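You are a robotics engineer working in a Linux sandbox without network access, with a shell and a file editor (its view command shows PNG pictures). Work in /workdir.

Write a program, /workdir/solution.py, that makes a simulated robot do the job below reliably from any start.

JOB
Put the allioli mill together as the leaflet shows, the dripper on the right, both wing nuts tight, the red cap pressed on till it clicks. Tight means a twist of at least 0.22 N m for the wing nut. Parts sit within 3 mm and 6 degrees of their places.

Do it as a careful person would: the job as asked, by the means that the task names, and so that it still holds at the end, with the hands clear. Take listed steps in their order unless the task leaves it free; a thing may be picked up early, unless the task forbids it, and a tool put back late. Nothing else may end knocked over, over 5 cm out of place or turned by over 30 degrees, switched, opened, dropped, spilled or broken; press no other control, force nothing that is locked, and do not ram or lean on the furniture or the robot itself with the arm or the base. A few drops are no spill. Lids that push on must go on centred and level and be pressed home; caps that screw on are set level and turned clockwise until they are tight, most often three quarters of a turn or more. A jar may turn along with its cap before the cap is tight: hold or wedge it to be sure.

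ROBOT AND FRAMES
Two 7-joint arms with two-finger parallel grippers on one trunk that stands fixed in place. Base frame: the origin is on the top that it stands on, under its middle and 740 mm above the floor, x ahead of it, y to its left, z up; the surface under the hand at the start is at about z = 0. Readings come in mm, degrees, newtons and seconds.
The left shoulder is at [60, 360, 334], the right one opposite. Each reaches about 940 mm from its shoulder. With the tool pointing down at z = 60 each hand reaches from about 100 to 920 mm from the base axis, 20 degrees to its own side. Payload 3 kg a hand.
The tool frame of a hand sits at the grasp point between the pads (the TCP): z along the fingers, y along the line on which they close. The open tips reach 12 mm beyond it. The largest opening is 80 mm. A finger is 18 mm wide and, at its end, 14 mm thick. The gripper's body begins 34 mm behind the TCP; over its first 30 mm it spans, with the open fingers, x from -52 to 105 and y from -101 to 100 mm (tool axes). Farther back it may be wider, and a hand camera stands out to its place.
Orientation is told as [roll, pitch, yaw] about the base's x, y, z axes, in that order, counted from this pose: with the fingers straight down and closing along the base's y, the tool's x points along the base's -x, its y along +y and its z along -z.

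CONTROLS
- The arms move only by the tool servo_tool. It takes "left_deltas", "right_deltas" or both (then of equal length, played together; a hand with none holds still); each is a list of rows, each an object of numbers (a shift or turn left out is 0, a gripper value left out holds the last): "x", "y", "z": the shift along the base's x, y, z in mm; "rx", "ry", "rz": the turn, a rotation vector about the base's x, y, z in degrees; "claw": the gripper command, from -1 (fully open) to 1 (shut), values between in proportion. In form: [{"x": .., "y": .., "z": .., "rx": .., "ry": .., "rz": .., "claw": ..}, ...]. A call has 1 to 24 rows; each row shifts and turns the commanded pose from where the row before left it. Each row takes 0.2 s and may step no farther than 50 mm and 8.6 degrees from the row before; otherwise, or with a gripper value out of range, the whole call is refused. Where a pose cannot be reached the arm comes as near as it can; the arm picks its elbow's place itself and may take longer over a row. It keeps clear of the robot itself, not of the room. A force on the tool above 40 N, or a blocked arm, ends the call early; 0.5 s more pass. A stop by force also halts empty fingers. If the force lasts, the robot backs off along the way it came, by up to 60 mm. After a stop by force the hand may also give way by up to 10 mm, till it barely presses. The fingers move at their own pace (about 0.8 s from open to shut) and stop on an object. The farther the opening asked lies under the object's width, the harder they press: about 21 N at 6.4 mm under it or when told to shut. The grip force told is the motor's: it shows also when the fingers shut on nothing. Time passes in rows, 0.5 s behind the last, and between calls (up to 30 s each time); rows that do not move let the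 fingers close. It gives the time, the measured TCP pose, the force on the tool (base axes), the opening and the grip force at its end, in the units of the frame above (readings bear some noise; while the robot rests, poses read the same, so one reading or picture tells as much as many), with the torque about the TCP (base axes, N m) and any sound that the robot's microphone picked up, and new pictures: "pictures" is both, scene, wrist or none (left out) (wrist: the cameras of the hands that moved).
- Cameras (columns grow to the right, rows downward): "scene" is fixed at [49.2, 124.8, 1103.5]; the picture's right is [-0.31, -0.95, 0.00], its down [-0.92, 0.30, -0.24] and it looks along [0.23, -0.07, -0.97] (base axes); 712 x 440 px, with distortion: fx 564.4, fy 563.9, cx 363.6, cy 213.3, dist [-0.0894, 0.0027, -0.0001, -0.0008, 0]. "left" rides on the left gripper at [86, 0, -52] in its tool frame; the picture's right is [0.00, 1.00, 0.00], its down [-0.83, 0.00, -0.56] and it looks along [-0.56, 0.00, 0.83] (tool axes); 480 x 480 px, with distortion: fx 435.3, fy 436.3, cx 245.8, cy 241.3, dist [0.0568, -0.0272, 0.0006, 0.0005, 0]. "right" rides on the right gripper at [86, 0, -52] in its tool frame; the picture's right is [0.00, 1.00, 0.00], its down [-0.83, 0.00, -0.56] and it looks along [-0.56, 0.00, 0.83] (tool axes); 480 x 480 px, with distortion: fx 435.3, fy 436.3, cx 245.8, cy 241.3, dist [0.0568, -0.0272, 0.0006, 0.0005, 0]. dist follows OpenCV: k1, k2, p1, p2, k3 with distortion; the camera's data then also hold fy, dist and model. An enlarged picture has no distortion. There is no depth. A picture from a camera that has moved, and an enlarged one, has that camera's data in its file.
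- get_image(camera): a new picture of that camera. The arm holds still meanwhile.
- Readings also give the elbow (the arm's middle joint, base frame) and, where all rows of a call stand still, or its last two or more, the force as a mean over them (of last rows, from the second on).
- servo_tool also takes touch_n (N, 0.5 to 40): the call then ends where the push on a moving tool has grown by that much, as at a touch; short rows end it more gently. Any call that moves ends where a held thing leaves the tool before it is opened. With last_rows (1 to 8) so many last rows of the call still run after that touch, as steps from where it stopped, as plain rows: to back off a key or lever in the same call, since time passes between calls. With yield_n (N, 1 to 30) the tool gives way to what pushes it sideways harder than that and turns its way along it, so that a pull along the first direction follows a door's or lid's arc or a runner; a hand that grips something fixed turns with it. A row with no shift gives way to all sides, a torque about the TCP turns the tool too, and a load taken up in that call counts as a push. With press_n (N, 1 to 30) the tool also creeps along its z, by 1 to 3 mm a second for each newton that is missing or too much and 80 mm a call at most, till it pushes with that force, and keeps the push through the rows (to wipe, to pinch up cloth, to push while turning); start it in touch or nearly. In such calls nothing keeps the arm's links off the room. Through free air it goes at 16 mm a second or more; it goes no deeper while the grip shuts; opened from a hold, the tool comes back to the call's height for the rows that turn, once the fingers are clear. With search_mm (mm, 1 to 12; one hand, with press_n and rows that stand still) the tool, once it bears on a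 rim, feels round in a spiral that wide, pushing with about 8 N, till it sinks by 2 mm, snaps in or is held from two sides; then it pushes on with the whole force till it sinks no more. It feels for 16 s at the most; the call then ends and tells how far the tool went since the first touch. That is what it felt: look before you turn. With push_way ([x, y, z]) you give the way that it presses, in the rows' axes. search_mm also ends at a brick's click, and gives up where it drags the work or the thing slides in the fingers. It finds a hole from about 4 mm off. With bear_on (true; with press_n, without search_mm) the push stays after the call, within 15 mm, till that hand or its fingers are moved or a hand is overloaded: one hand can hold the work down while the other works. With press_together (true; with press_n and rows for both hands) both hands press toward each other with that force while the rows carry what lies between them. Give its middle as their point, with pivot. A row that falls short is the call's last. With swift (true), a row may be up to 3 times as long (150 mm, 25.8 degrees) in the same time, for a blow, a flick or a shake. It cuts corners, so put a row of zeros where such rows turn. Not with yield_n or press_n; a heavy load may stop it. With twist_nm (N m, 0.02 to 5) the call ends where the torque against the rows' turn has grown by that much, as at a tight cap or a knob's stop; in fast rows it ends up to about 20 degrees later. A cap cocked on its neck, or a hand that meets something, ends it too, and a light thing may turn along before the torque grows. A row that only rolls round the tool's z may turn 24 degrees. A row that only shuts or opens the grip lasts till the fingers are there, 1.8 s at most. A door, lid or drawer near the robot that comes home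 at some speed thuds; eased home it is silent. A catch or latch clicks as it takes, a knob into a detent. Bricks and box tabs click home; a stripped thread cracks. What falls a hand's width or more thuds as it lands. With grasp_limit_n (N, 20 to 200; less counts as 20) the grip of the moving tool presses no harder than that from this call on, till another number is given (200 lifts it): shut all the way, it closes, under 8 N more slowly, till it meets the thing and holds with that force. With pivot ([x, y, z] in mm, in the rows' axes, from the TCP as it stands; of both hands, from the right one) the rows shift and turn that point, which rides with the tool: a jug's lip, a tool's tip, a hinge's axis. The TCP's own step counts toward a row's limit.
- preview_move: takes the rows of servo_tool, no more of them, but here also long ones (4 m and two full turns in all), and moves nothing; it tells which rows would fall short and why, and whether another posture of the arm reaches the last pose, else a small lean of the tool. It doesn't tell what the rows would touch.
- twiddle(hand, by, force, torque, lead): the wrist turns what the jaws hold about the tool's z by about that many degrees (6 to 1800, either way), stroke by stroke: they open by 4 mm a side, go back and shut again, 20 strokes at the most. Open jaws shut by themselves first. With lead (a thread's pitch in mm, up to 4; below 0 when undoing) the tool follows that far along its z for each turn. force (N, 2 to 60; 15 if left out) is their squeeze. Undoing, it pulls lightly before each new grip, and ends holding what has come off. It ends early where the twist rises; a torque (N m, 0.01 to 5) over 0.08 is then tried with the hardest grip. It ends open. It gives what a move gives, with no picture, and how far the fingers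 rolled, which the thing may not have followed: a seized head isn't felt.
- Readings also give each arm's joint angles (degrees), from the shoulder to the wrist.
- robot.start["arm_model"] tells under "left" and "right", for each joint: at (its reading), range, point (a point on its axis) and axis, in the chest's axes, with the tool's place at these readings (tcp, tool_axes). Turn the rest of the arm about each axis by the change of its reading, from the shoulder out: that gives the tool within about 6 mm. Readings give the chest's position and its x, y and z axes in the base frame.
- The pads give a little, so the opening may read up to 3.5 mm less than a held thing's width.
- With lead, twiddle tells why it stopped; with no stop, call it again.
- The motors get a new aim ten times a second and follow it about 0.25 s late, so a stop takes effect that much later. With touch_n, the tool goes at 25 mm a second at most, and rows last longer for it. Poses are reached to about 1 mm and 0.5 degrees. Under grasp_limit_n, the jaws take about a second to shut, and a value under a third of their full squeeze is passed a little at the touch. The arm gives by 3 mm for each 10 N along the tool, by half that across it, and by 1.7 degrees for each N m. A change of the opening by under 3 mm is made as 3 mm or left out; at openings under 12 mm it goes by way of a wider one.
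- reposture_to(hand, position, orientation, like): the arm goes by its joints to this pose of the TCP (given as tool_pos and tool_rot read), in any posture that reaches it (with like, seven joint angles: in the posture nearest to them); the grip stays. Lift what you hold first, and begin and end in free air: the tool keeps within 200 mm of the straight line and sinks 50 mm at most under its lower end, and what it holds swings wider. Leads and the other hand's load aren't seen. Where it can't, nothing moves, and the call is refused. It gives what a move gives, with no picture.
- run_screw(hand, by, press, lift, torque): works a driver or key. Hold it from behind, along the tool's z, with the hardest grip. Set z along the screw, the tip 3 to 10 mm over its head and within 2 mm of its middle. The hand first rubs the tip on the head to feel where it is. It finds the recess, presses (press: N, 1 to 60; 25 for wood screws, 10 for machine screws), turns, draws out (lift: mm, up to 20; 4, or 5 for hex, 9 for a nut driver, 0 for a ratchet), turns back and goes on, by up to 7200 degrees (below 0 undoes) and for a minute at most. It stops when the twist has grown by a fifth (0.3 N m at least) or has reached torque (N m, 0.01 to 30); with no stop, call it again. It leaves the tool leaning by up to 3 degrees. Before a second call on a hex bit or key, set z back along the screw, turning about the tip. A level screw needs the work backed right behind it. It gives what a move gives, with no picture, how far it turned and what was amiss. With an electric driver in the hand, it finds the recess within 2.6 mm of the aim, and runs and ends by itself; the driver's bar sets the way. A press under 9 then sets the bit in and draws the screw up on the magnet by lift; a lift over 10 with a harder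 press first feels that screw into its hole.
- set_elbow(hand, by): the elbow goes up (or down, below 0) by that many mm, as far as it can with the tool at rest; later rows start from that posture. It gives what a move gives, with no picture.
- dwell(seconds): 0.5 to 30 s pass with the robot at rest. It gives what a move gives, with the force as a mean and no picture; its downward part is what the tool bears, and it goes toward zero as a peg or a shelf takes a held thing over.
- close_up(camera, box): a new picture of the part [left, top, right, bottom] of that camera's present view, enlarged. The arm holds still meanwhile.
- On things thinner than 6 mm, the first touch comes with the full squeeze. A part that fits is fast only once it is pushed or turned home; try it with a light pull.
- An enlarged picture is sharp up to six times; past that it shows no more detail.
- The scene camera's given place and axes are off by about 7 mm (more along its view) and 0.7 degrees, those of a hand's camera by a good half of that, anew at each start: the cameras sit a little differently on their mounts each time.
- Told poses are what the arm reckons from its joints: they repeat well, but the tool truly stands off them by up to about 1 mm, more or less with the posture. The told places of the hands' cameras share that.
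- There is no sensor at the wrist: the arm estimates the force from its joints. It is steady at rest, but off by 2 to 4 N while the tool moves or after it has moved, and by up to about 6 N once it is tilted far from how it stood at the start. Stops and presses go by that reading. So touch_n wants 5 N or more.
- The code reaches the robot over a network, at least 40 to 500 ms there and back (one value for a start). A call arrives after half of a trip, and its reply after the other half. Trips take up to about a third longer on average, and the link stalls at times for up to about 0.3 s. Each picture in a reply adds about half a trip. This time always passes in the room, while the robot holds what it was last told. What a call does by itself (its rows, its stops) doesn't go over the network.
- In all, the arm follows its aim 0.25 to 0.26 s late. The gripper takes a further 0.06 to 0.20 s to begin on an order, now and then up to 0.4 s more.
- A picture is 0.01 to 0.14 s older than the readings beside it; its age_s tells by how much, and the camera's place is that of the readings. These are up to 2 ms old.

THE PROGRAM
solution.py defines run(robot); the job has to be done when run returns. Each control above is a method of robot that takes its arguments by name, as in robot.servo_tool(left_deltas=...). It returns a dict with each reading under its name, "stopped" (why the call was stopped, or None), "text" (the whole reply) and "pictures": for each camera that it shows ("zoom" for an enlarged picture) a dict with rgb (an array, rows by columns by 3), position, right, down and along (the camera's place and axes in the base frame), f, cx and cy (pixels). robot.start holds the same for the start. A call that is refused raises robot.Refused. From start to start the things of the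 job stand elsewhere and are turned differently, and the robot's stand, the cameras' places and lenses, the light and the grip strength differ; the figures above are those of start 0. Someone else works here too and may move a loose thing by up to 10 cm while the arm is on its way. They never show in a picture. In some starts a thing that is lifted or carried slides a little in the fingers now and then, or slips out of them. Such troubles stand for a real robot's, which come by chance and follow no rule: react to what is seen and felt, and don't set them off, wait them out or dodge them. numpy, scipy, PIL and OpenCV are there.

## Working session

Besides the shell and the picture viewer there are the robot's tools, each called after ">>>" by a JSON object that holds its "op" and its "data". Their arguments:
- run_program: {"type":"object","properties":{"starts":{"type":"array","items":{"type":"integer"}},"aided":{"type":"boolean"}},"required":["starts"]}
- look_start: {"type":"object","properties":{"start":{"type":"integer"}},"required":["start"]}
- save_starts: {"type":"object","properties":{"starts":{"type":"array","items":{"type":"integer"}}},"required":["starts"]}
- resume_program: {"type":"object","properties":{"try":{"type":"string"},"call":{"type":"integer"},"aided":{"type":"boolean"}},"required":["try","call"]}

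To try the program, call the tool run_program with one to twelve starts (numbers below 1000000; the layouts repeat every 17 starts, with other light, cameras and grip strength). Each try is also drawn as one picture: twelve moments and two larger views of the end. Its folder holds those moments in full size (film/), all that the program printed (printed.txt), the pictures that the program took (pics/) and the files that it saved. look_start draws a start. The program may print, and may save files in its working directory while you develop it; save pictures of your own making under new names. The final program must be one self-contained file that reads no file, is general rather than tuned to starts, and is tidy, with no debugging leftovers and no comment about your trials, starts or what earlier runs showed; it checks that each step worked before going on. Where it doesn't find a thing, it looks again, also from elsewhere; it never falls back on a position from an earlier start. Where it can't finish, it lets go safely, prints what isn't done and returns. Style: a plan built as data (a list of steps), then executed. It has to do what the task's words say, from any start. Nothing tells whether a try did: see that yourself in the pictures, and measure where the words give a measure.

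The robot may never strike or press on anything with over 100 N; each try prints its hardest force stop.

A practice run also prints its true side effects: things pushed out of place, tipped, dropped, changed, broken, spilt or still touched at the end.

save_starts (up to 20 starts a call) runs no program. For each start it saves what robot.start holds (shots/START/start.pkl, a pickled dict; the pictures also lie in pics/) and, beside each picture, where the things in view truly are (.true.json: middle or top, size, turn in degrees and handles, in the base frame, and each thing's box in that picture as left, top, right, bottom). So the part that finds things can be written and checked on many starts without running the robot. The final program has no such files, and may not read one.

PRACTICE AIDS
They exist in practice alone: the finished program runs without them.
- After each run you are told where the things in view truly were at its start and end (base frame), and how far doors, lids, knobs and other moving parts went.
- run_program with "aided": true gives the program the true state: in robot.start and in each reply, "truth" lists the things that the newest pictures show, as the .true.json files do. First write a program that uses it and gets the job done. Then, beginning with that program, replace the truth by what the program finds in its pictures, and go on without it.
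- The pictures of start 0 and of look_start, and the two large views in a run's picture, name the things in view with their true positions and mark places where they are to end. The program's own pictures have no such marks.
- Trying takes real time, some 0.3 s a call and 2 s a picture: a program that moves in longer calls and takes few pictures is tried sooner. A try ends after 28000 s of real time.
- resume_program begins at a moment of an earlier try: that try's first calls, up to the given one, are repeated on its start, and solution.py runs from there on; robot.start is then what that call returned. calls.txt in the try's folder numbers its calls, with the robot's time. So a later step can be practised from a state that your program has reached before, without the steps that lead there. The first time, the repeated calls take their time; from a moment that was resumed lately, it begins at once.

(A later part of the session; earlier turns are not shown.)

>>> {"op": "run_program", "data": {"starts": [204,205,206,207,208,209,210,211,212,213,214,215], "aided": false}}

```text
start 204: the program ran to its end; ended at 682 s after 409 calls; force stops 0; side effects: none; picture: runs/038_start204/film.png
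truly, at the start (base frame, mm): small yellow mortar middle [292.0, 303.0, 31.0], turned -114.0 degrees; splash ring middle [233.0, 464.0, 13.0], turned -101.0 degrees; mill bridge middle [431.0, 369.0, 21.0], turned -94.0 degrees; amber oil dripper middle [392.0, -64.0, 47.0], turned -89.0 degrees; dripper lid middle [287.0, -132.0, 12.0], turned -102.0 degrees; beater middle [393.0, -149.0, 97.0], turned -89.0 degrees; green crank middle [190.0, -218.0, 20.0], turned -143.0 degrees; wing nut middle [262.0, -73.0, 11.0], turned -87.0 degrees; wing nut middle [201.0, -9.0, 11.0], turned -55.0 degrees; red hub cap middle [277.0, -184.0, 9.0], turned -87.0 degrees; beater holder middle [393.0, -109.0, 49.0], turned -89.0 degrees; allioli mill leaflet middle [588.0, 101.0, 133.0], turned -92.0 degrees; bridge rest middle [431.0, 369.0, 7.0], turned -94.0 degrees
truly, at the end (base frame, mm): small yellow mortar middle [300.0, 100.0, 49.0], turned -145.0 degrees; splash ring middle [300.0, 100.0, 86.0], turned 165.0 degrees; mill bridge middle [301.0, 100.0, 113.0], turned -90.0 degrees; amber oil dripper middle [301.0, 65.0, 129.0], turned -90.0 degrees; dripper lid middle [302.0, 65.0, 164.0], turned -42.0 degrees; beater middle [301.0, 101.0, 119.0], turned -90.0 degrees; green crank middle [301.0, 125.0, 200.0], turned -90.0 degrees; wing nut middle [300.0, 185.0, 131.0], turned 170.0 degrees; wing nut middle [300.0, 15.0, 131.0], turned -126.0 degrees; red hub cap middle [301.0, 101.0, 200.0], turned -57.0 degrees
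The mill is put together.

start 205: the program ran to its end; ended at 774 s after 473 calls; force stops 0; side effects: none; picture: runs/038_start205/film.png
truly, at the start (base frame, mm): small yellow mortar middle [189.0, 196.0, 31.0], turned -85.0 degrees; splash ring middle [424.0, 368.0, 13.0], turned -77.0 degrees; mill bridge middle [375.0, 192.0, 21.0], turned -56.0 degrees; amber oil dripper middle [452.0, -174.0, 47.0], turned -118.0 degrees; dripper lid middle [320.0, -280.0, 12.0], turned -88.0 degrees; beater middle [413.0, -249.0, 97.0], turned -118.0 degrees; green crank middle [335.0, -400.0, 20.0], turned -98.0 degrees; wing nut middle [237.0, -196.0, 11.0], turned -94.0 degrees; wing nut middle [185.0, -104.0, 11.0], turned -44.0 degrees; red hub cap middle [225.0, -324.0, 9.0], turned -76.0 degrees; allioli mill leaflet middle [625.0, 46.0, 133.0], turned -90.0 degrees; beater holder middle [431.0, -214.0, 49.0], turned -118.0 degrees; bridge rest middle [375.0, 192.0, 7.0], turned -56.0 degrees
truly, at the end (base frame, mm): small yellow mortar middle [300.0, 0.0, 49.0], turned -85.0 degrees; splash ring middle [301.0, 0.0, 86.0], turned -121.0 degrees; mill bridge middle [300.0, 0.0, 113.0], turned -90.0 degrees; amber oil dripper middle [301.0, -36.0, 129.0], turned -103.0 degrees; dripper lid middle [302.0, -36.0, 164.0], turned 3.0 degrees; beater middle [301.0, 0.0, 119.0], turned -89.0 degrees; green crank middle [301.0, 24.0, 200.0], turned -89.0 degrees; wing nut middle [300.0, 85.0, 131.0], turned -61.0 degrees; wing nut middle [300.0, -85.0, 131.0], turned 141.0 degrees; red hub cap middle [301.0, 0.0, 200.0], turned -61.0 degrees
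The mill is put together.

start 206: the program ran to its end; ended at 856 s after 490 calls; force stops 0; side effects: none; picture: runs/038_start206/film.png
truly, at the start (base frame, mm): small yellow mortar middle [203.0, 205.0, 31.0], turned -86.0 degrees; splash ring middle [277.0, 366.0, 13.0], turned -86.0 degrees; mill bridge middle [423.0, 317.0, 21.0], turned -93.0 degrees; amber oil dripper middle [417.0, -235.0, 47.0], turned -87.0 degrees; dripper lid middle [306.0, -265.0, 12.0], turned -96.0 degrees; beater middle [422.0, -320.0, 97.0], turned -87.0 degrees; green crank middle [242.0, -388.0, 20.0], turned -106.0 degrees; wing nut middle [252.0, -227.0, 11.0], turned -80.0 degrees; wing nut middle [202.0, -157.0, 11.0], turned -77.0 degrees; red hub cap middle [188.0, -327.0, 9.0], turned -84.0 degrees; allioli mill leaflet middle [590.0, 20.0, 133.0], turned -88.0 degrees; beater holder middle [419.0, -280.0, 49.0], turned -87.0 degrees; bridge rest middle [423.0, 317.0, 7.0], turned -93.0 degrees
truly, at the end (base frame, mm): small yellow mortar middle [300.0, 0.0, 49.0], turned -86.0 degrees; splash ring middle [300.0, 0.0, 86.0], turned -145.0 degrees; mill bridge middle [300.0, -1.0, 113.0], turned -90.0 degrees; amber oil dripper middle [300.0, -36.0, 129.0], turned -56.0 degrees; dripper lid middle [300.0, -36.0, 164.0], turned -25.0 degrees; beater middle [300.0, -1.0, 119.0], turned -91.0 degrees; green crank middle [300.0, 23.0, 200.0], turned -91.0 degrees; wing nut middle [300.0, 85.0, 131.0], turned 106.0 degrees; wing nut middle [300.0, -85.0, 131.0], turned -67.0 degrees; red hub cap middle [300.0, -1.0, 200.0], turned -115.0 degrees
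right wing nut: the left hand was stopped: stopped in row 5 (left hand): the held thing left the tool; the commanded pose is now t
The mill is put together.

start 207: the program ran to its end; ended at 792 s after 434 calls; force stops 0; side effects: none; picture: runs/038_start207/film.png
truly, at the start (base frame, mm): small yellow mortar middle [227.0, 226.0, 31.0], turned -80.0 degrees; splash ring middle [223.0, 378.0, 13.0], turned -79.0 degrees; mill bridge middle [438.0, 266.0, 21.0], turned -87.0 degrees; amber oil dripper middle [474.0, -254.0, 47.0], turned -101.0 degrees; dripper lid middle [308.0, -289.0, 12.0], turned -97.0 degrees; beater middle [459.0, -338.0, 97.0], turned -101.0 degrees; green crank middle [359.0, -401.0, 20.0], turned -93.0 degrees; wing nut middle [210.0, -148.0, 11.0], turned -139.0 degrees; wing nut middle [451.0, -100.0, 11.0], turned -48.0 degrees; red hub cap middle [292.0, -187.0, 9.0], turned -71.0 degrees; allioli mill leaflet middle [602.0, 84.0, 133.0], turned -89.0 degrees; beater holder middle [466.0, -298.0, 49.0], turned -101.0 degrees; bridge rest middle [438.0, 266.0, 7.0], turned -87.0 degrees
truly, at the end (base frame, mm): small yellow mortar middle [300.0, 0.0, 49.0], turned -95.0 degrees; splash ring middle [300.0, 0.0, 86.0], turned -167.0 degrees; mill bridge middle [301.0, 0.0, 113.0], turned -90.0 degrees; amber oil dripper middle [301.0, -35.0, 129.0], turned -71.0 degrees; dripper lid middle [301.0, -35.0, 164.0], turned -51.0 degrees; beater middle [301.0, 0.0, 119.0], turned -90.0 degrees; green crank middle [301.0, 24.0, 200.0], turned -90.0 degrees; wing nut middle [300.0, -85.0, 131.0], turned 167.0 degrees; wing nut middle [300.0, 85.0, 131.0], turned -132.0 degrees; red hub cap middle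 [301.0, 0.0, 200.0], turned -70.0 degrees
The mill is put together.

start 208: the program ran to its end; ended at 907 s after 484 calls; force stops 0; side effects: none; picture: runs/038_start208/film.png
truly, at the start (base frame, mm): small yellow mortar middle [269.0, 182.0, 31.0], turned -86.0 degrees; splash ring middle [331.0, 390.0, 13.0], turned -57.0 degrees; mill bridge middle [468.0, 299.0, 21.0], turned -87.0 degrees; amber oil dripper middle [430.0, -215.0, 47.0], turned -88.0 degrees; dripper lid middle [326.0, -267.0, 12.0], turned -105.0 degrees; beater middle [433.0, -300.0, 97.0], turned -88.0 degrees; green crank middle [328.0, -372.0, 20.0], turned -143.0 degrees; wing nut middle [146.0, -89.0, 11.0], turned -108.0 degrees; wing nut middle [242.0, -211.0, 11.0], turned -37.0 degrees; red hub cap middle [176.0, -325.0, 9.0], turned -98.0 degrees; beater holder middle [431.0, -260.0, 49.0], turned -88.0 degrees; allioli mill leaflet middle [610.0, -56.0, 133.0], turned -92.0 degrees; bridge rest middle [468.0, 299.0, 7.0], turned -87.0 degrees
truly, at the end (base frame, mm): small yellow mortar middle [300.0, 0.0, 49.0], turned -86.0 degrees; splash ring middle [301.0, -1.0, 86.0], turned -118.0 degrees; mill bridge middle [299.0, -1.0, 113.0], turned -90.0 degrees; amber oil dripper middle [300.0, -36.0, 129.0], turned -58.0 degrees; dripper lid middle [300.0, -35.0, 164.0], turned -135.0 degrees; beater middle [299.0, 0.0, 119.0], turned -90.0 degrees; green crank middle [300.0, 24.0, 200.0], turned -90.0 degrees; wing nut middle [300.0, -85.0, 131.0], turned -69.0 degrees; wing nut middle [300.0, 85.0, 131.0], turned -11.0 degrees; red hub cap middle [299.0, 0.0, 200.0], turned -115.0 degrees
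The mill is put together.

start 209: the program ran to its end; ended at 679 s after 415 calls; force stops 0; side effects: none; picture: runs/038_start209/film.png
truly, at the start (base frame, mm): small yellow mortar middle [222.0, 189.0, 31.0], turned -60.0 degrees; splash ring middle [251.0, 387.0, 13.0], turned -127.0 degrees; mill bridge middle [457.0, 294.0, 21.0], turned -98.0 degrees; amber oil dripper middle [454.0, -99.0, 47.0], turned -85.0 degrees; dripper lid middle [301.0, -288.0, 12.0], turned -81.0 degrees; beater middle [462.0, -183.0, 97.0], turned -85.0 degrees; green crank middle [370.0, -369.0, 20.0], turned -107.0 degrees; wing nut middle [363.0, -208.0, 11.0], turned -50.0 degrees; red hub cap middle [292.0, -233.0, 9.0], turned -64.0 degrees; allioli mill leaflet middle [619.0, 2.0, 133.0], turned -91.0 degrees; beater holder middle [458.0, -144.0, 49.0], turned -85.0 degrees; bridge rest middle [457.0, 294.0, 7.0], turned -98.0 degrees
truly, at the end (base frame, mm): small yellow mortar middle [300.0, 0.0, 49.0], turned -60.0 degrees; splash ring middle [301.0, 0.0, 86.0], turned 174.0 degrees; mill bridge middle [301.0, 0.0, 113.0], turned -90.0 degrees; amber oil dripper middle [301.0, -35.0, 129.0], turned -55.0 degrees; dripper lid middle [301.0, -35.0, 164.0], turned -6.0 degrees; beater middle [300.0, 0.0, 119.0], turned -90.0 degrees; green crank middle [300.0, 24.0, 200.0], turned -90.0 degrees; wing nut middle [300.0, -85.0, 131.0], turned 138.0 degrees; wing nut middle [300.0, 85.0, 131.0], turned -66.0 degrees; red hub cap middle [300.0, 0.0, 200.0], turned -94.0 degrees
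The mill is put together.

start 210: the program ran to its end; ended at 856 s after 500 calls; force stops 0; side effects: none; picture: runs/038_start210/film.png
truly, at the start (base frame, mm): small yellow mortar middle [298.0, 211.0, 31.0], turned -81.0 degrees; splash ring middle [326.0, 369.0, 13.0], turned -85.0 degrees; mill bridge middle [464.0, 301.0, 21.0], turned -81.0 degrees; amber oil dripper middle [421.0, -166.0, 47.0], turned -98.0 degrees; dripper lid middle [328.0, -272.0, 12.0], turned -105.0 degrees; beater middle [409.0, -250.0, 97.0], turned -98.0 degrees; green crank middle [323.0, -365.0, 20.0], turned -96.0 degrees; wing nut middle [188.0, -139.0, 11.0], turned -131.0 degrees; wing nut middle [298.0, -178.0, 11.0], turned -91.0 degrees; red hub cap middle [138.0, -268.0, 9.0], turned -93.0 degrees; beater holder middle [415.0, -211.0, 49.0], turned -98.0 degrees; allioli mill leaflet middle [593.0, -43.0, 133.0], turned -86.0 degrees; bridge rest middle [464.0, 301.0, 7.0], turned -81.0 degrees
truly, at the end (base frame, mm): small yellow mortar middle [300.0, 0.0, 49.0], turned -99.0 degrees; splash ring middle [301.0, 0.0, 86.0], turned -147.0 degrees; mill bridge middle [301.0, 0.0, 113.0], turned -90.0 degrees; amber oil dripper middle [301.0, -35.0, 129.0], turned -99.0 degrees; dripper lid middle [301.0, -35.0, 164.0], turned -78.0 degrees; beater middle [301.0, 1.0, 119.0], turned -89.0 degrees; green crank middle [301.0, 25.0, 200.0], turned -90.0 degrees; wing nut middle [300.0, 85.0, 131.0], turned -26.0 degrees; wing nut middle [300.0, -85.0, 131.0], turned 106.0 degrees; red hub cap middle [301.0, 1.0, 200.0], turned -135.0 degrees
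The mill is put together.

start 211: the program ran to its end; ended at 1147 s after 546 calls; force stops 1, the hardest at 40 N; side effects: none; picture: runs/038_start211/film.png
truly, at the start (base frame, mm): small yellow mortar middle [241.0, 198.0, 31.0], turned -106.0 degrees; splash ring middle [312.0, 388.0, 13.0], turned -112.0 degrees; mill bridge middle [434.0, 250.0, 21.0], turned -89.0 degrees; amber oil dripper middle [453.0, -183.0, 47.0], turned -101.0 degrees; dripper lid middle [328.0, -157.0, 12.0], turned -73.0 degrees; beater middle [438.0, -266.0, 97.0], turned -101.0 degrees; green crank middle [391.0, -395.0, 20.0], turned -93.0 degrees; wing nut middle [145.0, -67.0, 11.0], turned -100.0 degrees; wing nut middle [357.0, -220.0, 11.0], turned -81.0 degrees; red hub cap middle [362.0, -271.0, 9.0], turned -127.0 degrees; allioli mill leaflet middle [613.0, -35.0, 133.0], turned -90.0 degrees; beater holder middle [445.0, -227.0, 49.0], turned -101.0 degrees; bridge rest middle [434.0, 250.0, 7.0], turned -89.0 degrees
truly, at the end (base frame, mm): small yellow mortar middle [300.0, 0.0, 49.0], turned -120.0 degrees; splash ring middle [302.0, 0.0, 86.0], turned -81.0 degrees; mill bridge middle [300.0, 0.0, 113.0], turned -90.0 degrees; amber oil dripper middle [300.0, -35.0, 129.0], turned -70.0 degrees; dripper lid middle [301.0, -35.0, 164.0], turned -118.0 degrees; beater middle [301.0, 0.0, 119.0], turned -89.0 degrees; green crank middle [300.0, 24.0, 200.0], turned -90.0 degrees; wing nut middle [300.0, -85.0, 131.0], turned 178.0 degrees; wing nut middle [300.0, 85.0, 131.0], turned -127.0 degrees; red hub cap middle [300.0, 0.0, 200.0], turned -145.0 degrees
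bridge: the left hand was stopped: stopped in row 5 (left hand): the held thing left the tool; the commanded pose is now the measu
crank: the right hand was stopped: stopped in row 11 (right hand): the held thing left the tool; the commanded pose is now the mea
crank: the right hand was stopped: stopped in row 11 (right hand): the held thing left the tool; the commanded pose is now the mea
The mill is put together.

start 212: the program ran to its end; ended at 849 s after 444 calls; force stops 0; side effects: none; picture: runs/038_start212/film.png
truly, at the start (base frame, mm): small yellow mortar middle [320.0, 205.0, 31.0], turned -103.0 degrees; splash ring middle [245.0, 347.0, 13.0], turned -91.0 degrees; mill bridge middle [435.0, 234.0, 21.0], turned -91.0 degrees; amber oil dripper middle [417.0, -241.0, 47.0], turned -95.0 degrees; dripper lid middle [330.0, -176.0, 12.0], turned -108.0 degrees; beater middle [410.0, -325.0, 97.0], turned -95.0 degrees; green crank middle [280.0, -377.0, 20.0], turned -99.0 degrees; wing nut middle [255.0, -190.0, 11.0], turned -77.0 degrees; wing nut middle [421.0, -157.0, 11.0], turned -54.0 degrees; red hub cap middle [284.0, -267.0, 9.0], turned -109.0 degrees; allioli mill leaflet middle [612.0, 41.0, 133.0], turned -94.0 degrees; bridge rest middle [435.0, 234.0, 7.0], turned -91.0 degrees; beater holder middle [413.0, -285.0, 49.0], turned -95.0 degrees
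truly, at the end (base frame, mm): small yellow mortar middle [300.0, 0.0, 49.0], turned -119.0 degrees; splash ring middle [299.0, 0.0, 86.0], turned -136.0 degrees; mill bridge middle [301.0, 0.0, 113.0], turned -90.0 degrees; amber oil dripper middle [301.0, -35.0, 129.0], turned -65.0 degrees; dripper lid middle [301.0, -35.0, 164.0], turned -94.0 degrees; beater middle [301.0, 0.0, 119.0], turned -91.0 degrees; green crank middle [301.0, 24.0, 200.0], turned -91.0 degrees; wing nut middle [300.0, -85.0, 131.0], turned -5.0 degrees; wing nut middle [300.0, 85.0, 131.0], turned 141.0 degrees; red hub cap middle [301.0, 0.0, 200.0], turned -98.0 degrees
beater: the right hand was stopped: stopped in row 6 (right hand): the held thing left the tool; the commanded pose is now the mea
The mill is put together.

start 213: the program ran to its end; ended at 874 s after 504 calls; force stops 0; side effects: none; picture: runs/038_start213/film.png
truly, at the start (base frame, mm): small yellow mortar middle [312.0, 212.0, 31.0], turned -85.0 degrees; splash ring middle [354.0, 362.0, 13.0], turned -112.0 degrees; mill bridge middle [515.0, 275.0, 21.0], turned -57.0 degrees; amber oil dripper middle [402.0, -227.0, 47.0], turned -88.0 degrees; dripper lid middle [314.0, -263.0, 12.0], turned -92.0 degrees; beater middle [405.0, -311.0, 97.0], turned -88.0 degrees; green crank middle [315.0, -346.0, 20.0], turned -138.0 degrees; wing nut middle [189.0, -125.0, 11.0], turned -78.0 degrees; wing nut middle [237.0, -180.0, 11.0], turned -76.0 degrees; red hub cap middle [242.0, -340.0, 9.0], turned -80.0 degrees; allioli mill leaflet middle [585.0, -91.0, 133.0], turned -82.0 degrees; beater holder middle [404.0, -271.0, 49.0], turned -88.0 degrees; bridge rest middle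 [515.0, 275.0, 7.0], turned -57.0 degrees
truly, at the end (base frame, mm): small yellow mortar middle [300.0, 0.0, 49.0], turned -100.0 degrees; splash ring middle [301.0, 0.0, 86.0], turned -142.0 degrees; mill bridge middle [300.0, -1.0, 113.0], turned -90.0 degrees; amber oil dripper middle [300.0, -37.0, 129.0], turned -58.0 degrees; dripper lid middle [301.0, -37.0, 164.0], turned -94.0 degrees; beater middle [301.0, -1.0, 119.0], turned -89.0 degrees; green crank middle [300.0, 23.0, 200.0], turned -89.0 degrees; wing nut middle [300.0, -85.0, 131.0], turned -40.0 degrees; wing nut middle [300.0, 85.0, 131.0], turned 9.0 degrees; red hub cap middle [301.0, -1.0, 200.0], turned -169.0 degrees
The mill is put together.

start 214: the program ran to its end; ended at 816 s after 458 calls; force stops 0; side effects: none; picture: runs/038_start214/film.png
truly, at the start (base frame, mm): small yellow mortar middle [241.0, 202.0, 31.0], turned -93.0 degrees; splash ring middle [381.0, 306.0, 13.0], turned -86.0 degrees; mill bridge middle [502.0, 280.0, 21.0], turned -81.0 degrees; amber oil dripper middle [411.0, -278.0, 47.0], turned -95.0 degrees; dripper lid middle [211.0, -174.0, 12.0], turned -89.0 degrees; beater middle [403.0, -363.0, 97.0], turned -95.0 degrees; green crank middle [195.0, -255.0, 20.0], turned -125.0 degrees; wing nut middle [139.0, -119.0, 11.0], turned -116.0 degrees; wing nut middle [287.0, -205.0, 11.0], turned -95.0 degrees; red hub cap middle [339.0, -193.0, 9.0], turned -127.0 degrees; bridge rest middle [502.0, 280.0, 7.0], turned -81.0 degrees; beater holder middle [407.0, -323.0, 49.0], turned -95.0 degrees; allioli mill leaflet middle [590.0, -54.0, 133.0], turned -88.0 degrees
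truly, at the end (base frame, mm): small yellow mortar middle [301.0, 0.0, 49.0], turned -108.0 degrees; splash ring middle [301.0, 0.0, 86.0], turned -127.0 degrees; mill bridge middle [300.0, 0.0, 113.0], turned -90.0 degrees; amber oil dripper middle [300.0, -35.0, 129.0], turned -66.0 degrees; dripper lid middle [300.0, -35.0, 164.0], turned -164.0 degrees; beater middle [300.0, 0.0, 119.0], turned -90.0 degrees; green crank middle [300.0, 25.0, 200.0], turned -90.0 degrees; wing nut middle [300.0, -85.0, 131.0], turned 172.0 degrees; wing nut middle [300.0, 85.0, 131.0], turned -141.0 degrees; red hub cap middle [300.0, 0.0, 200.0], turned -112.0 degrees
The mill is put together.

start 215: the program ran to its end; ended at 692 s after 442 calls; force stops 0; side effects: none; picture: runs/038_start215/film.png
truly, at the start (base frame, mm): small yellow mortar middle [298.0, 315.0, 31.0], turned -102.0 degrees; splash ring middle [211.0, 457.0, 13.0], turned -76.0 degrees; mill bridge middle [423.0, 352.0, 21.0], turned -84.0 degrees; amber oil dripper middle [411.0, -117.0, 47.0], turned -61.0 degrees; dripper lid middle [324.0, -187.0, 12.0], turned -104.0 degrees; beater middle [453.0, -192.0, 97.0], turned -61.0 degrees; green crank middle [185.0, -200.0, 20.0], turned -98.0 degrees; wing nut middle [140.0, 35.0, 11.0], turned -122.0 degrees; wing nut middle [254.0, -82.0, 11.0], turned -70.0 degrees; red hub cap middle [265.0, -167.0, 9.0], turned -121.0 degrees; beater holder middle [433.0, -157.0, 49.0], turned -61.0 degrees; bridge rest middle [423.0, 352.0, 7.0], turned -84.0 degrees; allioli mill leaflet middle [599.0, 171.0, 133.0], turned -84.0 degrees
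truly, at the end (base frame, mm): small yellow mortar middle [300.0, 100.0, 49.0], turned -147.0 degrees; splash ring middle [300.0, 100.0, 86.0], turned -168.0 degrees; mill bridge middle [300.0, 100.0, 113.0], turned -90.0 degrees; amber oil dripper middle [301.0, 65.0, 129.0], turned -61.0 degrees; dripper lid middle [301.0, 66.0, 164.0], turned -60.0 degrees; beater middle [300.0, 101.0, 119.0], turned -91.0 degrees; green crank middle [300.0, 125.0, 200.0], turned -90.0 degrees; wing nut middle [300.0, 15.0, 131.0], turned 162.0 degrees; wing nut middle [300.0, 185.0, 131.0], turned 102.0 degrees; red hub cap middle [300.0, 101.0, 200.0], turned -92.0 degrees
The mill is put together.
```

```bash
cd /workdir; for s in 211 212; do echo == $s; grep -n -B3 -A14 "held thing left the tool.*measured one$" runs/038_start$s/log.txt | grep -v "seek\|preview" | awk '/>>.*stopped/{c++} 1' | cut -c1-230 | grep -v "twist_nm" | head -100; done | head -150
```

```text
== 211
103-[ 97   159]     servo l 1  [434.2, 263.0, 29.5] [0.3, -0.1, -88.8] F [-0.4, -1.7, 1.2] Mz 0.09 op 70.0   
104-[ 98   161]     servo l 1  [434.2, 263.0, 29.5] [0.2, -0.1, -88.8] F [-0.3, -1.9, 1.5] Mz 0.09 op 51.8   
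105-[ 99   162]     servo l 2  [434.0, 263.3, 41.1] [0.2, 0.0, -88.8] F [1.3, -1.1, -1.5] Mz 0.07 op 51.8   
106:[101   164]     servo l 17  [434.0, 263.3, 129.4] [0.3, 0.0, -88.8] F [-0.7, -1.4, -0.8] Mz -0.13 op 7.6 [20, -3, -6, 159, -1, 24, -74] STOP stopped in row 5 (left hand): the held thing left the tool; the commanded pose is now
107:[101   164] >> bridge: the left hand was stopped: stopped in row 5 (left hand): the held thing left the tool; the commanded pose is now the measured one
108-[101   164]   RECOVER; last text: ['stopped in row 5 (left hand): the held thing left the tool; the commanded pose is now the measured one']
109-[102   165]     servo l 1  [434.2, 263.0, 129.3] [0.2, 0.0, -88.8] F [0.0, -1.8, -0.1] Mz -0.1 op 0.0   
110-[104   170]     servo l 15  [381.0, 301.0, 410.7] [0.3, 33.8, 0.2] F [-1.8, -1.7, 0.6] Mz -0.37 op 0.0 [6, -19, 1, 125, 4, 107, 7]  
111-[105   170]   identify i025 bridge (None, [441.1, 256.3, 14.0], -77, 0, 0.86) 1s true []
112-[106   170]   identify i026 bridge (None, [441.4, 256.6, 14.0], -77, 0, 0.97) 2s true []
113-[108   175]     servo l 1  [381.2, 300.8, 410.5] [0.2, 33.8, 0.1] F [-1.6, -1.8, 0.4] Mz -0.36 op 70.0   
114-[109   178]     servo l 14  [438.8, 268.7, 88.8] [-0.2, 0.4, -77.6] F [0.8, -1.3, 2.3] Mz 0.11 op 70.0 [14, 6, 0, 158, -1, 17, -63]  
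115-[109   178]  approach ('bridge', 'left', None, 'pinch', 0, 'yaw', -77, 'lean', 0, 'open', 70, 'room 25.0 strain 0.00') 1.7s
116-[110   178]   fit f027 BRIDGE p [441.0, 257.0, 14.0] yaw -77.5 tilt 0.0 d [-0.5, -0.3, 0.0] [0.0, 0.0, -0.0] sup 0.95 n 294
117-[111   181]     servo l 4 {'touch_n': 8.0} [438.5, 269.0, 68.8] [0.0, -0.2, -77.5] F [0.7, -1.5, 0.1] Mz 0.04 op 70.0   
118-[112   184]     servo l 8 {'touch_n': 8.0} [438.9, 269.0, 28.7] [0.0, -0.2, -77.5] F [2.1, -2.1, 1.1] Mz -0.09 op 70.0   
119-[113   184]   fit f028 BRIDGE p [440.3, 256.9, 14.0] yaw -77.4 tilt 0.0 d [-0.0, -0.7, 0.0] [0.0, 0.0, 0.1] sup 0.58 n 126
120-[114   185]     servo l 1  [438.9, 269.1, 28.8] [0.2, 0.2, -77.5] F [2.5, -4.2, 0.8] Mz -0.11 op 70.0   
121-[115   186]     servo l 1  [437.5, 269.2, 28.6] [0.2, 0.2, -77.5] F [1.8, -2.1, 1.1] Mz -0.15 op 70.0   
--
210-[184   352]     servo r 11  [301.0, 85.2, 136.9] [-0.3, 0.0, -143.3] F [0.3, 0.8, -0.4] Mz 0.02 op 52.0 [1, 24, 58, 135, -34, 37, -132]  
212-[186   361]     servo r 11  [301.1, 85.7, 136.9] [0.1, 0.1, -142.9] F [0.6, 0.5, 0.6] Mz -0.06 op 52.0 [2, 23, 58, 134, -34, 37, -132]  
214-[188   368]     servo r 1  [301.0, 86.1, 136.7] [-0.1, 0.0, 16.2] F [3.7, 1.1, -3.1] Mz 0.54 op 19.3   
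215-[189   369]     servo r 1  [301.1, 86.1, 136.7] [-0.2, 0.0, 12.5] F [3.0, 0.6, -1.6] Mz 0.62 op 19.8   
216-[190   371]     servo r 3  [301.4, 86.0, 136.7] [-0.2, 0.0, 21.4] F [1.1, 0.2, -0.7] Mz -0.05 op 51.8   
217-[191   373]     servo r 5  [300.8, 86.0, 196.5] [-0.2, 0.0, 21.3] F [1.3, 1.1, -1.0] Mz -0.15 op 51.8   
218-[192   373]   fit f057 NUT p [301.3, 85.9, 119.7] yaw 53.8 tilt 0.8 d [0.0, -0.1, -0.3] [-0.2, -0.8, 1.3] sup 0.94 n 192
219-[192   373]   fit f058 NUT p [301.4, 85.8, 119.7] yaw 110.1 tilt 1.0 d [-0.2, -0.1, -0.3] [-0.9, 0.2, -2.4] sup 0.49 n 192
220-[192   373]   fit f059 NUT p [301.3, 85.7, 119.8] yaw -3.9 tilt 1.0 d [0.1, -0.2, -0.2] [0.0, -1.0, 3.6] sup 0.45 n 192
221-[192   373] >>    CHECK [ 0.1 -0.  -0.3] 0.8
222-[192   373] >> right wing nut
223-[194   377]     servo r 13  [380.3, -299.0, 409.6] [0.3, 34.1, -0.3] F [1.5, 1.9, -1.0] Mz 0.13 op 51.8 [11, -19, -3, 125, 4, 107, 9]  
224-[195   377]   fit f060 BEATER p [438.6, -265.2, 15.0] yaw -98.6 tilt 0.0 d [-0.4, 0.2, 0.0] [0.0, 0.0, -0.5] sup 0.94 n 355
225-[195   377]   fit f061 DRIPPER p [454.2, -181.7, 16.0] yaw 0.0 tilt 0.0 d [0.1, 0.3, 0.0] [0.0, 0.0, 0.0] sup 0.99 n 142
226-[195   377]   fit f062 LID p [329.1, -156.5, 0.0] yaw 0.0 tilt 0.0 d [0.1, 0.5, 0.0] [0.0, 0.0, 0.0] sup 0.87 n 252
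227-[195   377]   fit f063 CRANK p [391.6, -418.1, 0.0] yaw -93.3 tilt 0.0 d [-0.3, -0.3, 0.0] [0.0, 0.0, -0.9] sup 0.86 n 390
--
292-[246   522]     servo r 11  [300.7, -83.7, 136.8] [-0.2, 0.0, -155.8] F [1.7, 0.4, 0.8] Mz 0.11 op 52.0 [48, -7, 0, 162, 0, 25, -156]  
294-[248   531]     servo r 11  [300.4, -83.6, 136.8] [-0.1, 0.2, -156.0] F [1.2, -0.4, -0.1] Mz 0.05 op 52.4 [51, -7, -2, 162, 0, 24, -155]  
296-[250   538]     servo r 1  [301.1, -84.5, 137.0] [-0.1, -0.2, -16.3] F [1.2, 1.1, -0.4] Mz 0.12 op 21.9   
297-[251   542]     servo r 11  [301.3, -84.3, 137.2] [0.0, 0.3, -155.4] F [0.9, 0.5, -0.5] Mz -0.01 op 51.9 [49, -7, 0, 162, 0, 24, -156]  
299-[253   546]     servo r 1  [301.9, -84.8, 137.3] [0.1, 0.2, 140.9] F [1.5, -0.2, 0.0] Mz 0.18 op 21.1   
300-[254   547]     servo r 1  [301.8, -84.8, 137.3] [0.0, 0.2, 138.2] F [0.0, 0.7, 0.5] Mz 0.51 op 21.8   
301-[255   548]     servo r 1  [301.8, -85.0, 137.3] [0.0, 0.2, 134.3] F [1.8, 0.9, 0.3] Mz 0.84 op 21.8   
302-[256   550]     servo r 3  [301.9, -84.8, 137.2] [0.0, 0.2, 143.4] F [0.5, 1.0, 0.1] Mz 0.05 op 51.8   
303-[257   552]     servo r 5  [301.3, -85.5, 197.3] [0.0, 0.2, 143.2] F [1.3, -0.8, -2.1] Mz -0.04 op 51.8   
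304-[258   552]   fit f082 NUT p [300.8, -83.8, 119.3] yaw 178.4 tilt 0.8 d [0.5, -0.4, -0.7] [0.5, 0.6, 4.1] sup 0.94 n 167
305-[258   552]   fit f083 NUT p [301.0, -84.0, 119.8] yaw -135.2 tilt 0.4 d [-0.1, -0.4, -0.2] [0.3, -0.4, -9.5] sup 0.49 n 206
306-[258   552]   fit f084 NUT p [300.9, -83.7, 119.6] yaw 114.5 tilt 0.9 d [0.7, 0.1, -0.4] [-0.3, -0.9, 0.2] sup 0.44 n 187
307-[258   552] >>    CHECK [-0.5  0.5 -0.7] 0.8
308-[258   552] >> beater
309-[260   558]     servo r 22  [382.1, -299.9, 410.3] [-0.2, 34.2, -0.7] F [1.8, 1.3, -1.1] Mz 0.08 op 51.8 [0, -19, 7, 125, 6, 108, 6]  
--
418-[344   690]   fit f127 CRANK p [390.9, -418.5, 0.0] yaw -92.9 tilt 0.0 d [0.2, -0.4, 0.0] [0.0, 0.0, 0.3] sup 0.80 n 206
419-[345   692]     servo r 1  [390.8, -418.4, 13.7] [-0.3, 0.1, 87.1] F [0.0, 0.4, 0.8] Mz 0.0 op 21.6   
420-[346   693]     servo r 3  [390.8, -418.3, 25.5] [-0.3, 0.1, 87.1] F [0.4, 0.7, -2.2] Mz -0.11 op 21.6   
421:[348   697]     servo r 24  [383.9, -386.4, 246.1] [-0.3, 0.3, 87.0] F [1.2, -1.3, 0.1] Mz 0.06 op 0.0 [5, -34, -11, 165, -8, 49, -85] STOP heard: thud | stopped in row 11 (right hand): the held thing left the tool; the comman
422:[348   697] >> crank: the right hand was stopped: stopped in row 11 (right hand): the held thing left the tool; the commanded pose is now the measured one
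423-[348   697]   RECOVER; last text: ['stopped in row 11 (right hand): the held thing left the tool; the commanded pose is now the measured one']
424-[349   698]     servo r 1  [384.1, -386.6, 246.0] [-0.3, 0.2, 87.0] F [1.1, -1.1, 0.0] Mz 0.06 op 0.0   
425-[351   702]     servo r 15  [381.5, -298.5, 409.3] [0.0, 34.2, 0.1] F [1.6, -0.9, -2.5] Mz -0.01 op 0.0 [-8, -19, 14, 125, 7, 108, 4]  
426-[352   702]   fit f128 CAP p [362.9, -269.6, 0.0] yaw 0.0 tilt 0.0 d [-0.2, 0.2, 0.0] [0.0, 0.0, 0.0] sup 0.76 n 148
427-[352   702]   identify i129 crank ((90, -90), [305.1, -336.2, 0.0], 34, 2, 0.86) 13s true []
428-[353   702]   identify i130 crank ((90, -90), [305.5, -335.7, -0.7], 33, 0, 0.67) 8s true []
429-[355   723]     servo r 1  [381.5, -298.7, 409.1] [0.0, 34.2, 0.2] F [1.7, -0.9, -2.4] Mz 0.0 op 34.9   
430-[356   726]     servo r 11  [331.3, -319.0, 69.0] [-0.1, 30.0, 32.9] F [0.5, -0.2, 0.8] Mz 0.18 op 34.9 [-5, 6, 17, 159, -17, 45, -5]  
431-[356   726]  approach ('crank', 'right', (90, -90), 'pinch', 1, 'yaw', 33, 'lean', 30, 'open', 35, 'room 16.0 strain 0.00') 2.7s
432-[357   726]   fit f131 x p [305.2, -336.7, -1.1] yaw 33.5 tilt 1.6 d [-0.8, -0.6, -0.4] [-0.9, -0.7, 0.6] sup 0.69 n 376
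433-[357   726]   fit f132 x p [304.7, -339.5, -0.6] yaw -28.3 tilt 4.8 d [-0.0, -3.9, 0.1] [4.8, 1.5, -16.2] sup 0.16 n 376
434-[357   726]   fit f133 x p [309.2, -337.3, -0.8] yaw 93.8 tilt 2.2 d [-0.8, -3.9, -0.1] [2.6, -0.7, 15.9] sup 0.07 n 289
435-[358   729]     servo r 5 {'touch_n': 8.0} [322.6, -324.8, 50.6] [-0.1, 30.0, 33.4] F [0.8, 0.8, 0.7] Mz 0.1 op 34.9   
436-[359   732]     servo r 9 {'touch_n': 8.0} [304.8, -335.4, 16.7] [-0.1, 30.0, 33.4] F [1.5, 0.2, 1.1] Mz 0.06 op 34.9 [-4, 16, 12, 161, -28, 35, 2]  
--
438-[361   733]     servo r 1  [303.9, -337.1, 16.6] [-0.1, 29.9, 32.9] F [1.5, 0.5, 0.2] Mz 0.11 op 34.9   
439-[362   735]     servo r 1  [303.9, -337.1, 16.5] [-0.1, 30.0, 32.9] F [1.3, 0.5, 0.2] Mz 0.12 op 17.7   
440-[363   736]     servo r 3  [303.8, -336.5, 28.3] [0.0, 30.0, 33.0] F [0.5, 0.4, -2.6] Mz -0.02 op 17.7   
441:[365   740]     servo r 15  [386.9, -391.0, 108.2] [3.6, 29.8, -17.1] F [0.3, 0.1, -1.1] Mz 0.04 op 0.0 [-15, 5, 6, 149, 9, 55, 2] STOP stopped in row 11 (right hand): the held thing left the tool; the commanded pose is now th
442:[365   740] >> crank: the right hand was stopped: stopped in row 11 (right hand): the held thing left the tool; the commanded pose is now the measured one
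443-[365   740]   RECOVER; last text: ['stopped in row 11 (right hand): the held thing left the tool; the commanded pose is now the measured one']
444-[366   741]     servo r 1  [386.8, -390.9, 108.1] [3.6, 29.8, -17.0] F [0.7, -0.5, -1.0] Mz 0.06 op 0.0   
445-[368   745]     servo r 11  [381.5, -298.8, 409.9] [-0.1, 33.9, 0.1] F [0.4, -1.1, -2.0] Mz -0.14 op 0.0 [-6, -19, 12, 125, 6, 108, 4]  
446-[369   745]   fit f135 CAP p [363.1, -270.3, 0.0] yaw 0.0 tilt 0.0 d [0.1, -0.7, 0.0] [0.0, 0.0, 0.0] sup 0.76 n 148
447-[369   745]   identify i136 crank ((90, -90), [358.1, -401.6, -0.1], 55, 4, 0.79) 10s true []
448-[370   745]   identify i137 crank ((90, -90), [358.9, -400.0, -0.0], 55, 1, 0.65) 7s true []
449-[372   766]     servo r 7  [461.5, -419.5, 409.5] [0.0, 34.0, 0.1] F [0.3, 0.7, -0.9] Mz 0.03 op 0.0   
450-[373   766]   fit f138 CAP p [362.5, -270.6, 0.0] yaw 0.0 tilt 0.0 d [-0.6, -0.2, 0.0] [0.0, 0.0, 0.0] sup 0.74 n 151
451-[373   766]   identify i139 crank ((90, -90), [358.3, -401.2, 0.0], 55, 0, 0.8) 8s true []
452-[374   766]   identify i140 crank ((90, -90), [359.7, -400.6, 0.5], 55, 3, 0.77) 7s true []
453-[376   783]     servo r 1  [461.3, -419.1, 409.5] [-0.1, 34.0, 0.1] F [0.3, 0.7, -0.8] Mz 0.01 op 34.9   
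454-[377   786]     servo r 11  [368.3, -387.2, 74.5] [0.2, 15.0, 55.0] F [1.8, -0.2, 1.5] Mz 0.0 op 34.9 [-8, 2, 4, 165, -32, 25, -29]  
455-[377   786]  approach ('crank', 'right', (90, -90), 'pinch', 1, 'yaw', 55, 'lean', 15, 'open', 35, 'room 25.0 strain 0.13') 2.8s
456-[378   786]   fit f141 x p [358.3, -401.9, -1.0] yaw 55.1 tilt 4.3 d [-1.9, 0.5, -1.4] [-1.6, 0.5, 0.2] sup 0.72 n 271
== 212
330-[271   572]     servo r 1  [410.8, -324.0, 152.9] [0.0, 0.0, 44.9] F [-1.4, -1.6, -1.8] Mz -0.01 op 37.7   
331-[272   573]     servo r 1  [410.8, -324.0, 152.8] [0.0, 0.0, 44.9] F [-1.2, -1.6, -1.8] Mz -0.01 op 17.3   
332-[273   575]     servo r 3  [411.1, -324.0, 164.8] [0.0, 0.0, 44.9] F [-0.6, -1.3, -1.5] Mz -0.06 op 17.3   
333:[275   577]     servo r 20  [411.3, -324.6, 287.8] [0.0, 0.0, 44.9] F [0.8, -1.3, -2.6] Mz 0.01 op 0.0 [3, -32, 2, 157, 2, 55, -40] STOP stopped in row 6 (right hand): the held thing left the tool; the commanded pose is now th
334:[275   577] >> beater: the right hand was stopped: stopped in row 6 (right hand): the held thing left the tool; the commanded pose is now the measured one
335-[275   577]   RECOVER; last text: ['stopped in row 6 (right hand): the held thing left the tool; the commanded pose is now the measured one']
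336-[276   578]     servo r 1  [411.3, -324.5, 288.0] [0.0, 0.0, 44.9] F [1.0, -1.2, -2.0] Mz 0.02 op 0.0   
337-[278   581]     servo r 11  [380.1, -297.6, 410.4] [-0.1, 34.0, 0.0] F [-0.3, -1.6, -0.9] Mz -0.09 op 0.0 [-5, -19, 11, 125, 6, 108, 5]  
338-[279   581]   fit f100 DRIPPER p [417.9, -239.3, 16.0] yaw 0.0 tilt 0.0 d [0.9, 0.2, 0.0] [0.0, 0.0, 0.0] sup 0.96 n 178
339-[279   581]   fit f101 LID p [330.2, -174.8, 0.0] yaw 0.0 tilt 0.0 d [0.1, -0.1, 0.0] [0.0, 0.0, 0.0] sup 0.88 n 253
340-[279   581]   fit f102 CRANK p [275.7, -399.4, 0.0] yaw -100.0 tilt 0.0 d [-0.4, 0.1, 0.0] [0.0, 0.0, -1.1] sup 0.76 n 391
341-[279   581]   fit f103 CAP p [284.4, -265.8, 0.0] yaw 0.0 tilt 0.0 d [0.1, -0.6, 0.0] [0.0, 0.0, 0.0] sup 0.72 n 149
342-[279   581]   identify i104 beater (None, [409.7, -322.8, 15.0], 85, 0, 0.89) 8s true []
343-[280   581]   identify i105 beater (None, [410.2, -322.4, 15.0], 91, 0, 0.86) 5s true []
344-[282   596]     servo r 1  [380.2, -297.7, 410.3] [0.0, 34.0, 0.1] F [-0.2, -1.7, -1.0] Mz -0.1 op 37.9   
345-[283   599]     servo r 11  [410.6, -322.3, 212.5] [-0.1, 0.2, 45.2] F [0.1, -0.4, -0.6] Mz 0.12 op 37.9 [4, -23, 3, 162, 2, 41, -40]  
346-[283   599]  approach ('beater', 'right', None, 'pinch', 0, 'yaw', 45, 'lean', 0, 'open', 38, 'room 8.0 strain 0.00') 2.5s
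347-[284   599]   fit f106 BEATER p [410.6, -322.5, 15.0] yaw 93.0 tilt 0.0 d [-0.1, -0.4, 0.0] [0.0, 0.0, 1.9] sup 0.92 n 343
348-[284   599]   fit f107 BEATER p [410.6, -322.4, 15.0] yaw 119.5 tilt 0.0 d [-0.2, -0.3, 0.0] [0.0, 0.0, -1.6] sup 0.80 n 346
```

```bash
cd /workdir; grep -n -B8 -A6 -m1 "stops so far: 1" runs/038_start211/log.txt | cut -c1-330; grep -h -A6 ">> right wing nut: the left" runs/038_start206/log.txt | cut -c1-200;  grep -h -B3 ">> right wing nut: the left" runs/038_start206/log.txt | cut -c1-200
```

```text
457-[378   786]   fit f142 x p [355.4, -400.0, 0.0] yaw 18.8 tilt 3.7 d [-4.1, 1.3, -0.3] [-1.1, -0.3, 8.8] sup 0.13 n 288
458-[378   786]   fit f143 x p [362.4, -402.3, 0.5] yaw 124.1 tilt 3.0 d [-2.2, -2.3, -0.2] [0.2, 0.5, 24.2] sup 0.16 n 241
459-[379   789]     servo r 5 {'touch_n': 8.0} [364.4, -392.3, 54.3] [0.2, 15.0, 54.9] F [0.4, 0.3, 1.9] Mz 0.04 op 34.9   
460-[380   792]     servo r 9 {'touch_n': 8.0} [357.6, -401.8, 14.4] [0.2, 15.1, 54.9] F [0.5, -0.4, 0.2] Mz -0.02 op 34.9 [-8, 16, -3, 161, -54, 16, -13]  
461-[381   792]   fit f144 x p [358.6, -401.7, -2.3] yaw 54.2 tilt 4.5 d [0.3, 0.0, -1.3] [0.0, 1.5, -0.8] sup 0.84 n 165
462-[382   794]     servo r 1  [357.9, -401.2, 14.5] [-0.2, 14.8, 54.3] F [0.5, -1.2, 2.5] Mz 0.12 op 34.9   
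463-[383   794]     servo r 1  [357.9, -401.2, 14.4] [-0.2, 14.8, 54.3] F [0.5, -1.3, 2.9] Mz 0.12 op 34.9   
464-[384   796]     servo r 1  [357.9, -401.2, 14.4] [-0.2, 14.8, 54.4] F [0.5, -0.8, 4.9] Mz 0.13 op 34.9   
465:[385   797]     servo r 1  [358.2, -400.9, 14.7] [0.3, 15.0, 54.5] F [0.7, 0.9, -0.3] Mz 0.12 op 17.8  STOP stops so far: 1, the hardest at 40 N | stopped in row 1 (right hand): the force on the tool passed its limit at 40 N (the readings are from after the stop); the commanded pose is now the measured one
466-[386   798]     servo r 3  [358.5, -401.9, 25.9] [0.1, 14.9, 54.4] F [-0.2, 0.1, -2.5] Mz -0.07 op 20.1   stops so far: 1, the hardest at 40 N
467-[388   804]     servo r 18  [400.9, -400.1, 30.6] [4.9, 13.8, -34.3] F [1.1, -0.6, 1.4] Mz 0.06 op 20.1 [-12, 15, 5, 156, 27, 21, 2]  stops so far: 1, the hardest at 40 N
468-[389   806]     servo r 8 {'touch_n': 6.0} [400.9, -400.5, 16.3] [4.9, 13.8, -34.3] F [1.7, -0.1, 1.6] Mz 0.2 op 20.1   stops so far: 1, the hardest at 40 N
469-[390   807]     servo r 1  [401.1, -400.5, 16.7] [4.8, 13.7, -34.3] F [2.3, 0.2, 1.8] Mz 0.13 op 34.9   stops so far: 1, the hardest at 40 N
470-[391   809]     servo r 3  [403.0, -403.4, 31.2] [4.9, 13.7, -34.3] F [1.4, -0.4, -1.7] Mz -0.11 op 35.1   stops so far: 1, the hardest at 40 N
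471-[392   810]     servo r 2  [409.0, -411.9, 74.9] [4.9, 13.7, -34.3] F [2.7, 0.0, -2.2] Mz 0.02 op 35.1   stops so far: 1, the hardest at 40 N
[206   369] >> right wing nut: the left hand was stopped: stopped in row 5 (left hand): the held thing left the tool; the commanded pose is now the measured one
[206   369]   RECOVER; last text: ['stopped in row 5 (left hand): the held thing left the tool; the commanded pose is now the measured one']
[207   370]     servo l 1  [202.3, -171.8, 153.2] [0.1, 14.9, -92.9] F [1.4, 0.0, -0.2] Mz 0.12 op 0.0   
[209   375]     servo l 23  [339.0, 510.2, 450.7] [-0.1, 34.2, -0.2] F [1.0, -1.8, 1.3] Mz 0.11 op 0.0 [10, -25, -24, 122, -17, 114, -12]  
[211   378]     servo r 8  [380.5, -299.2, 409.4] [-0.5, 34.1, -0.3] F [-3.3, -2.8, 1.6] Mz -0.27 op 51.8   
[212   378]   fit f077 BEATER p [421.9, -319.7, 15.0] yaw -91.0 tilt 0.0 d [-0.0, 0.1, 0.0] [0.0, 0.0, -2.4] sup 0.91 n 361
[212   378]   fit f078 DRIPPER p [417.2, -235.0, 16.0] yaw 0.0 tilt 0.0 d [0.1, -0.1, 0.0] [0.0, 0.0, 0.0] sup 0.97 n 178
[203   364]     servo l 1  [203.3, -156.1, 16.4] [-0.1, 14.6, -92.8] F [0.6, 0.1, -0.3] Mz 0.07 op 14.9   
[204   365]     servo l 3  [203.2, -156.5, 28.2] [-0.1, 14.6, -92.8] F [2.2, 0.1, -1.8] Mz 0.1 op 14.9   
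[206   369]     servo l 24  [202.3, -171.6, 153.3] [0.1, 14.9, -92.8] F [1.5, -0.1, -0.3] Mz 0.12 op 0.0 [54, 23, 23, 115, -15, 59, -6] STOP stopped in row 5 (left hand): the held thing left the tool;
[206   369] >> right wing nut: the left hand was stopped: stopped in row 5 (left hand): the held thing left the tool; the commanded pose is now the measured one
```

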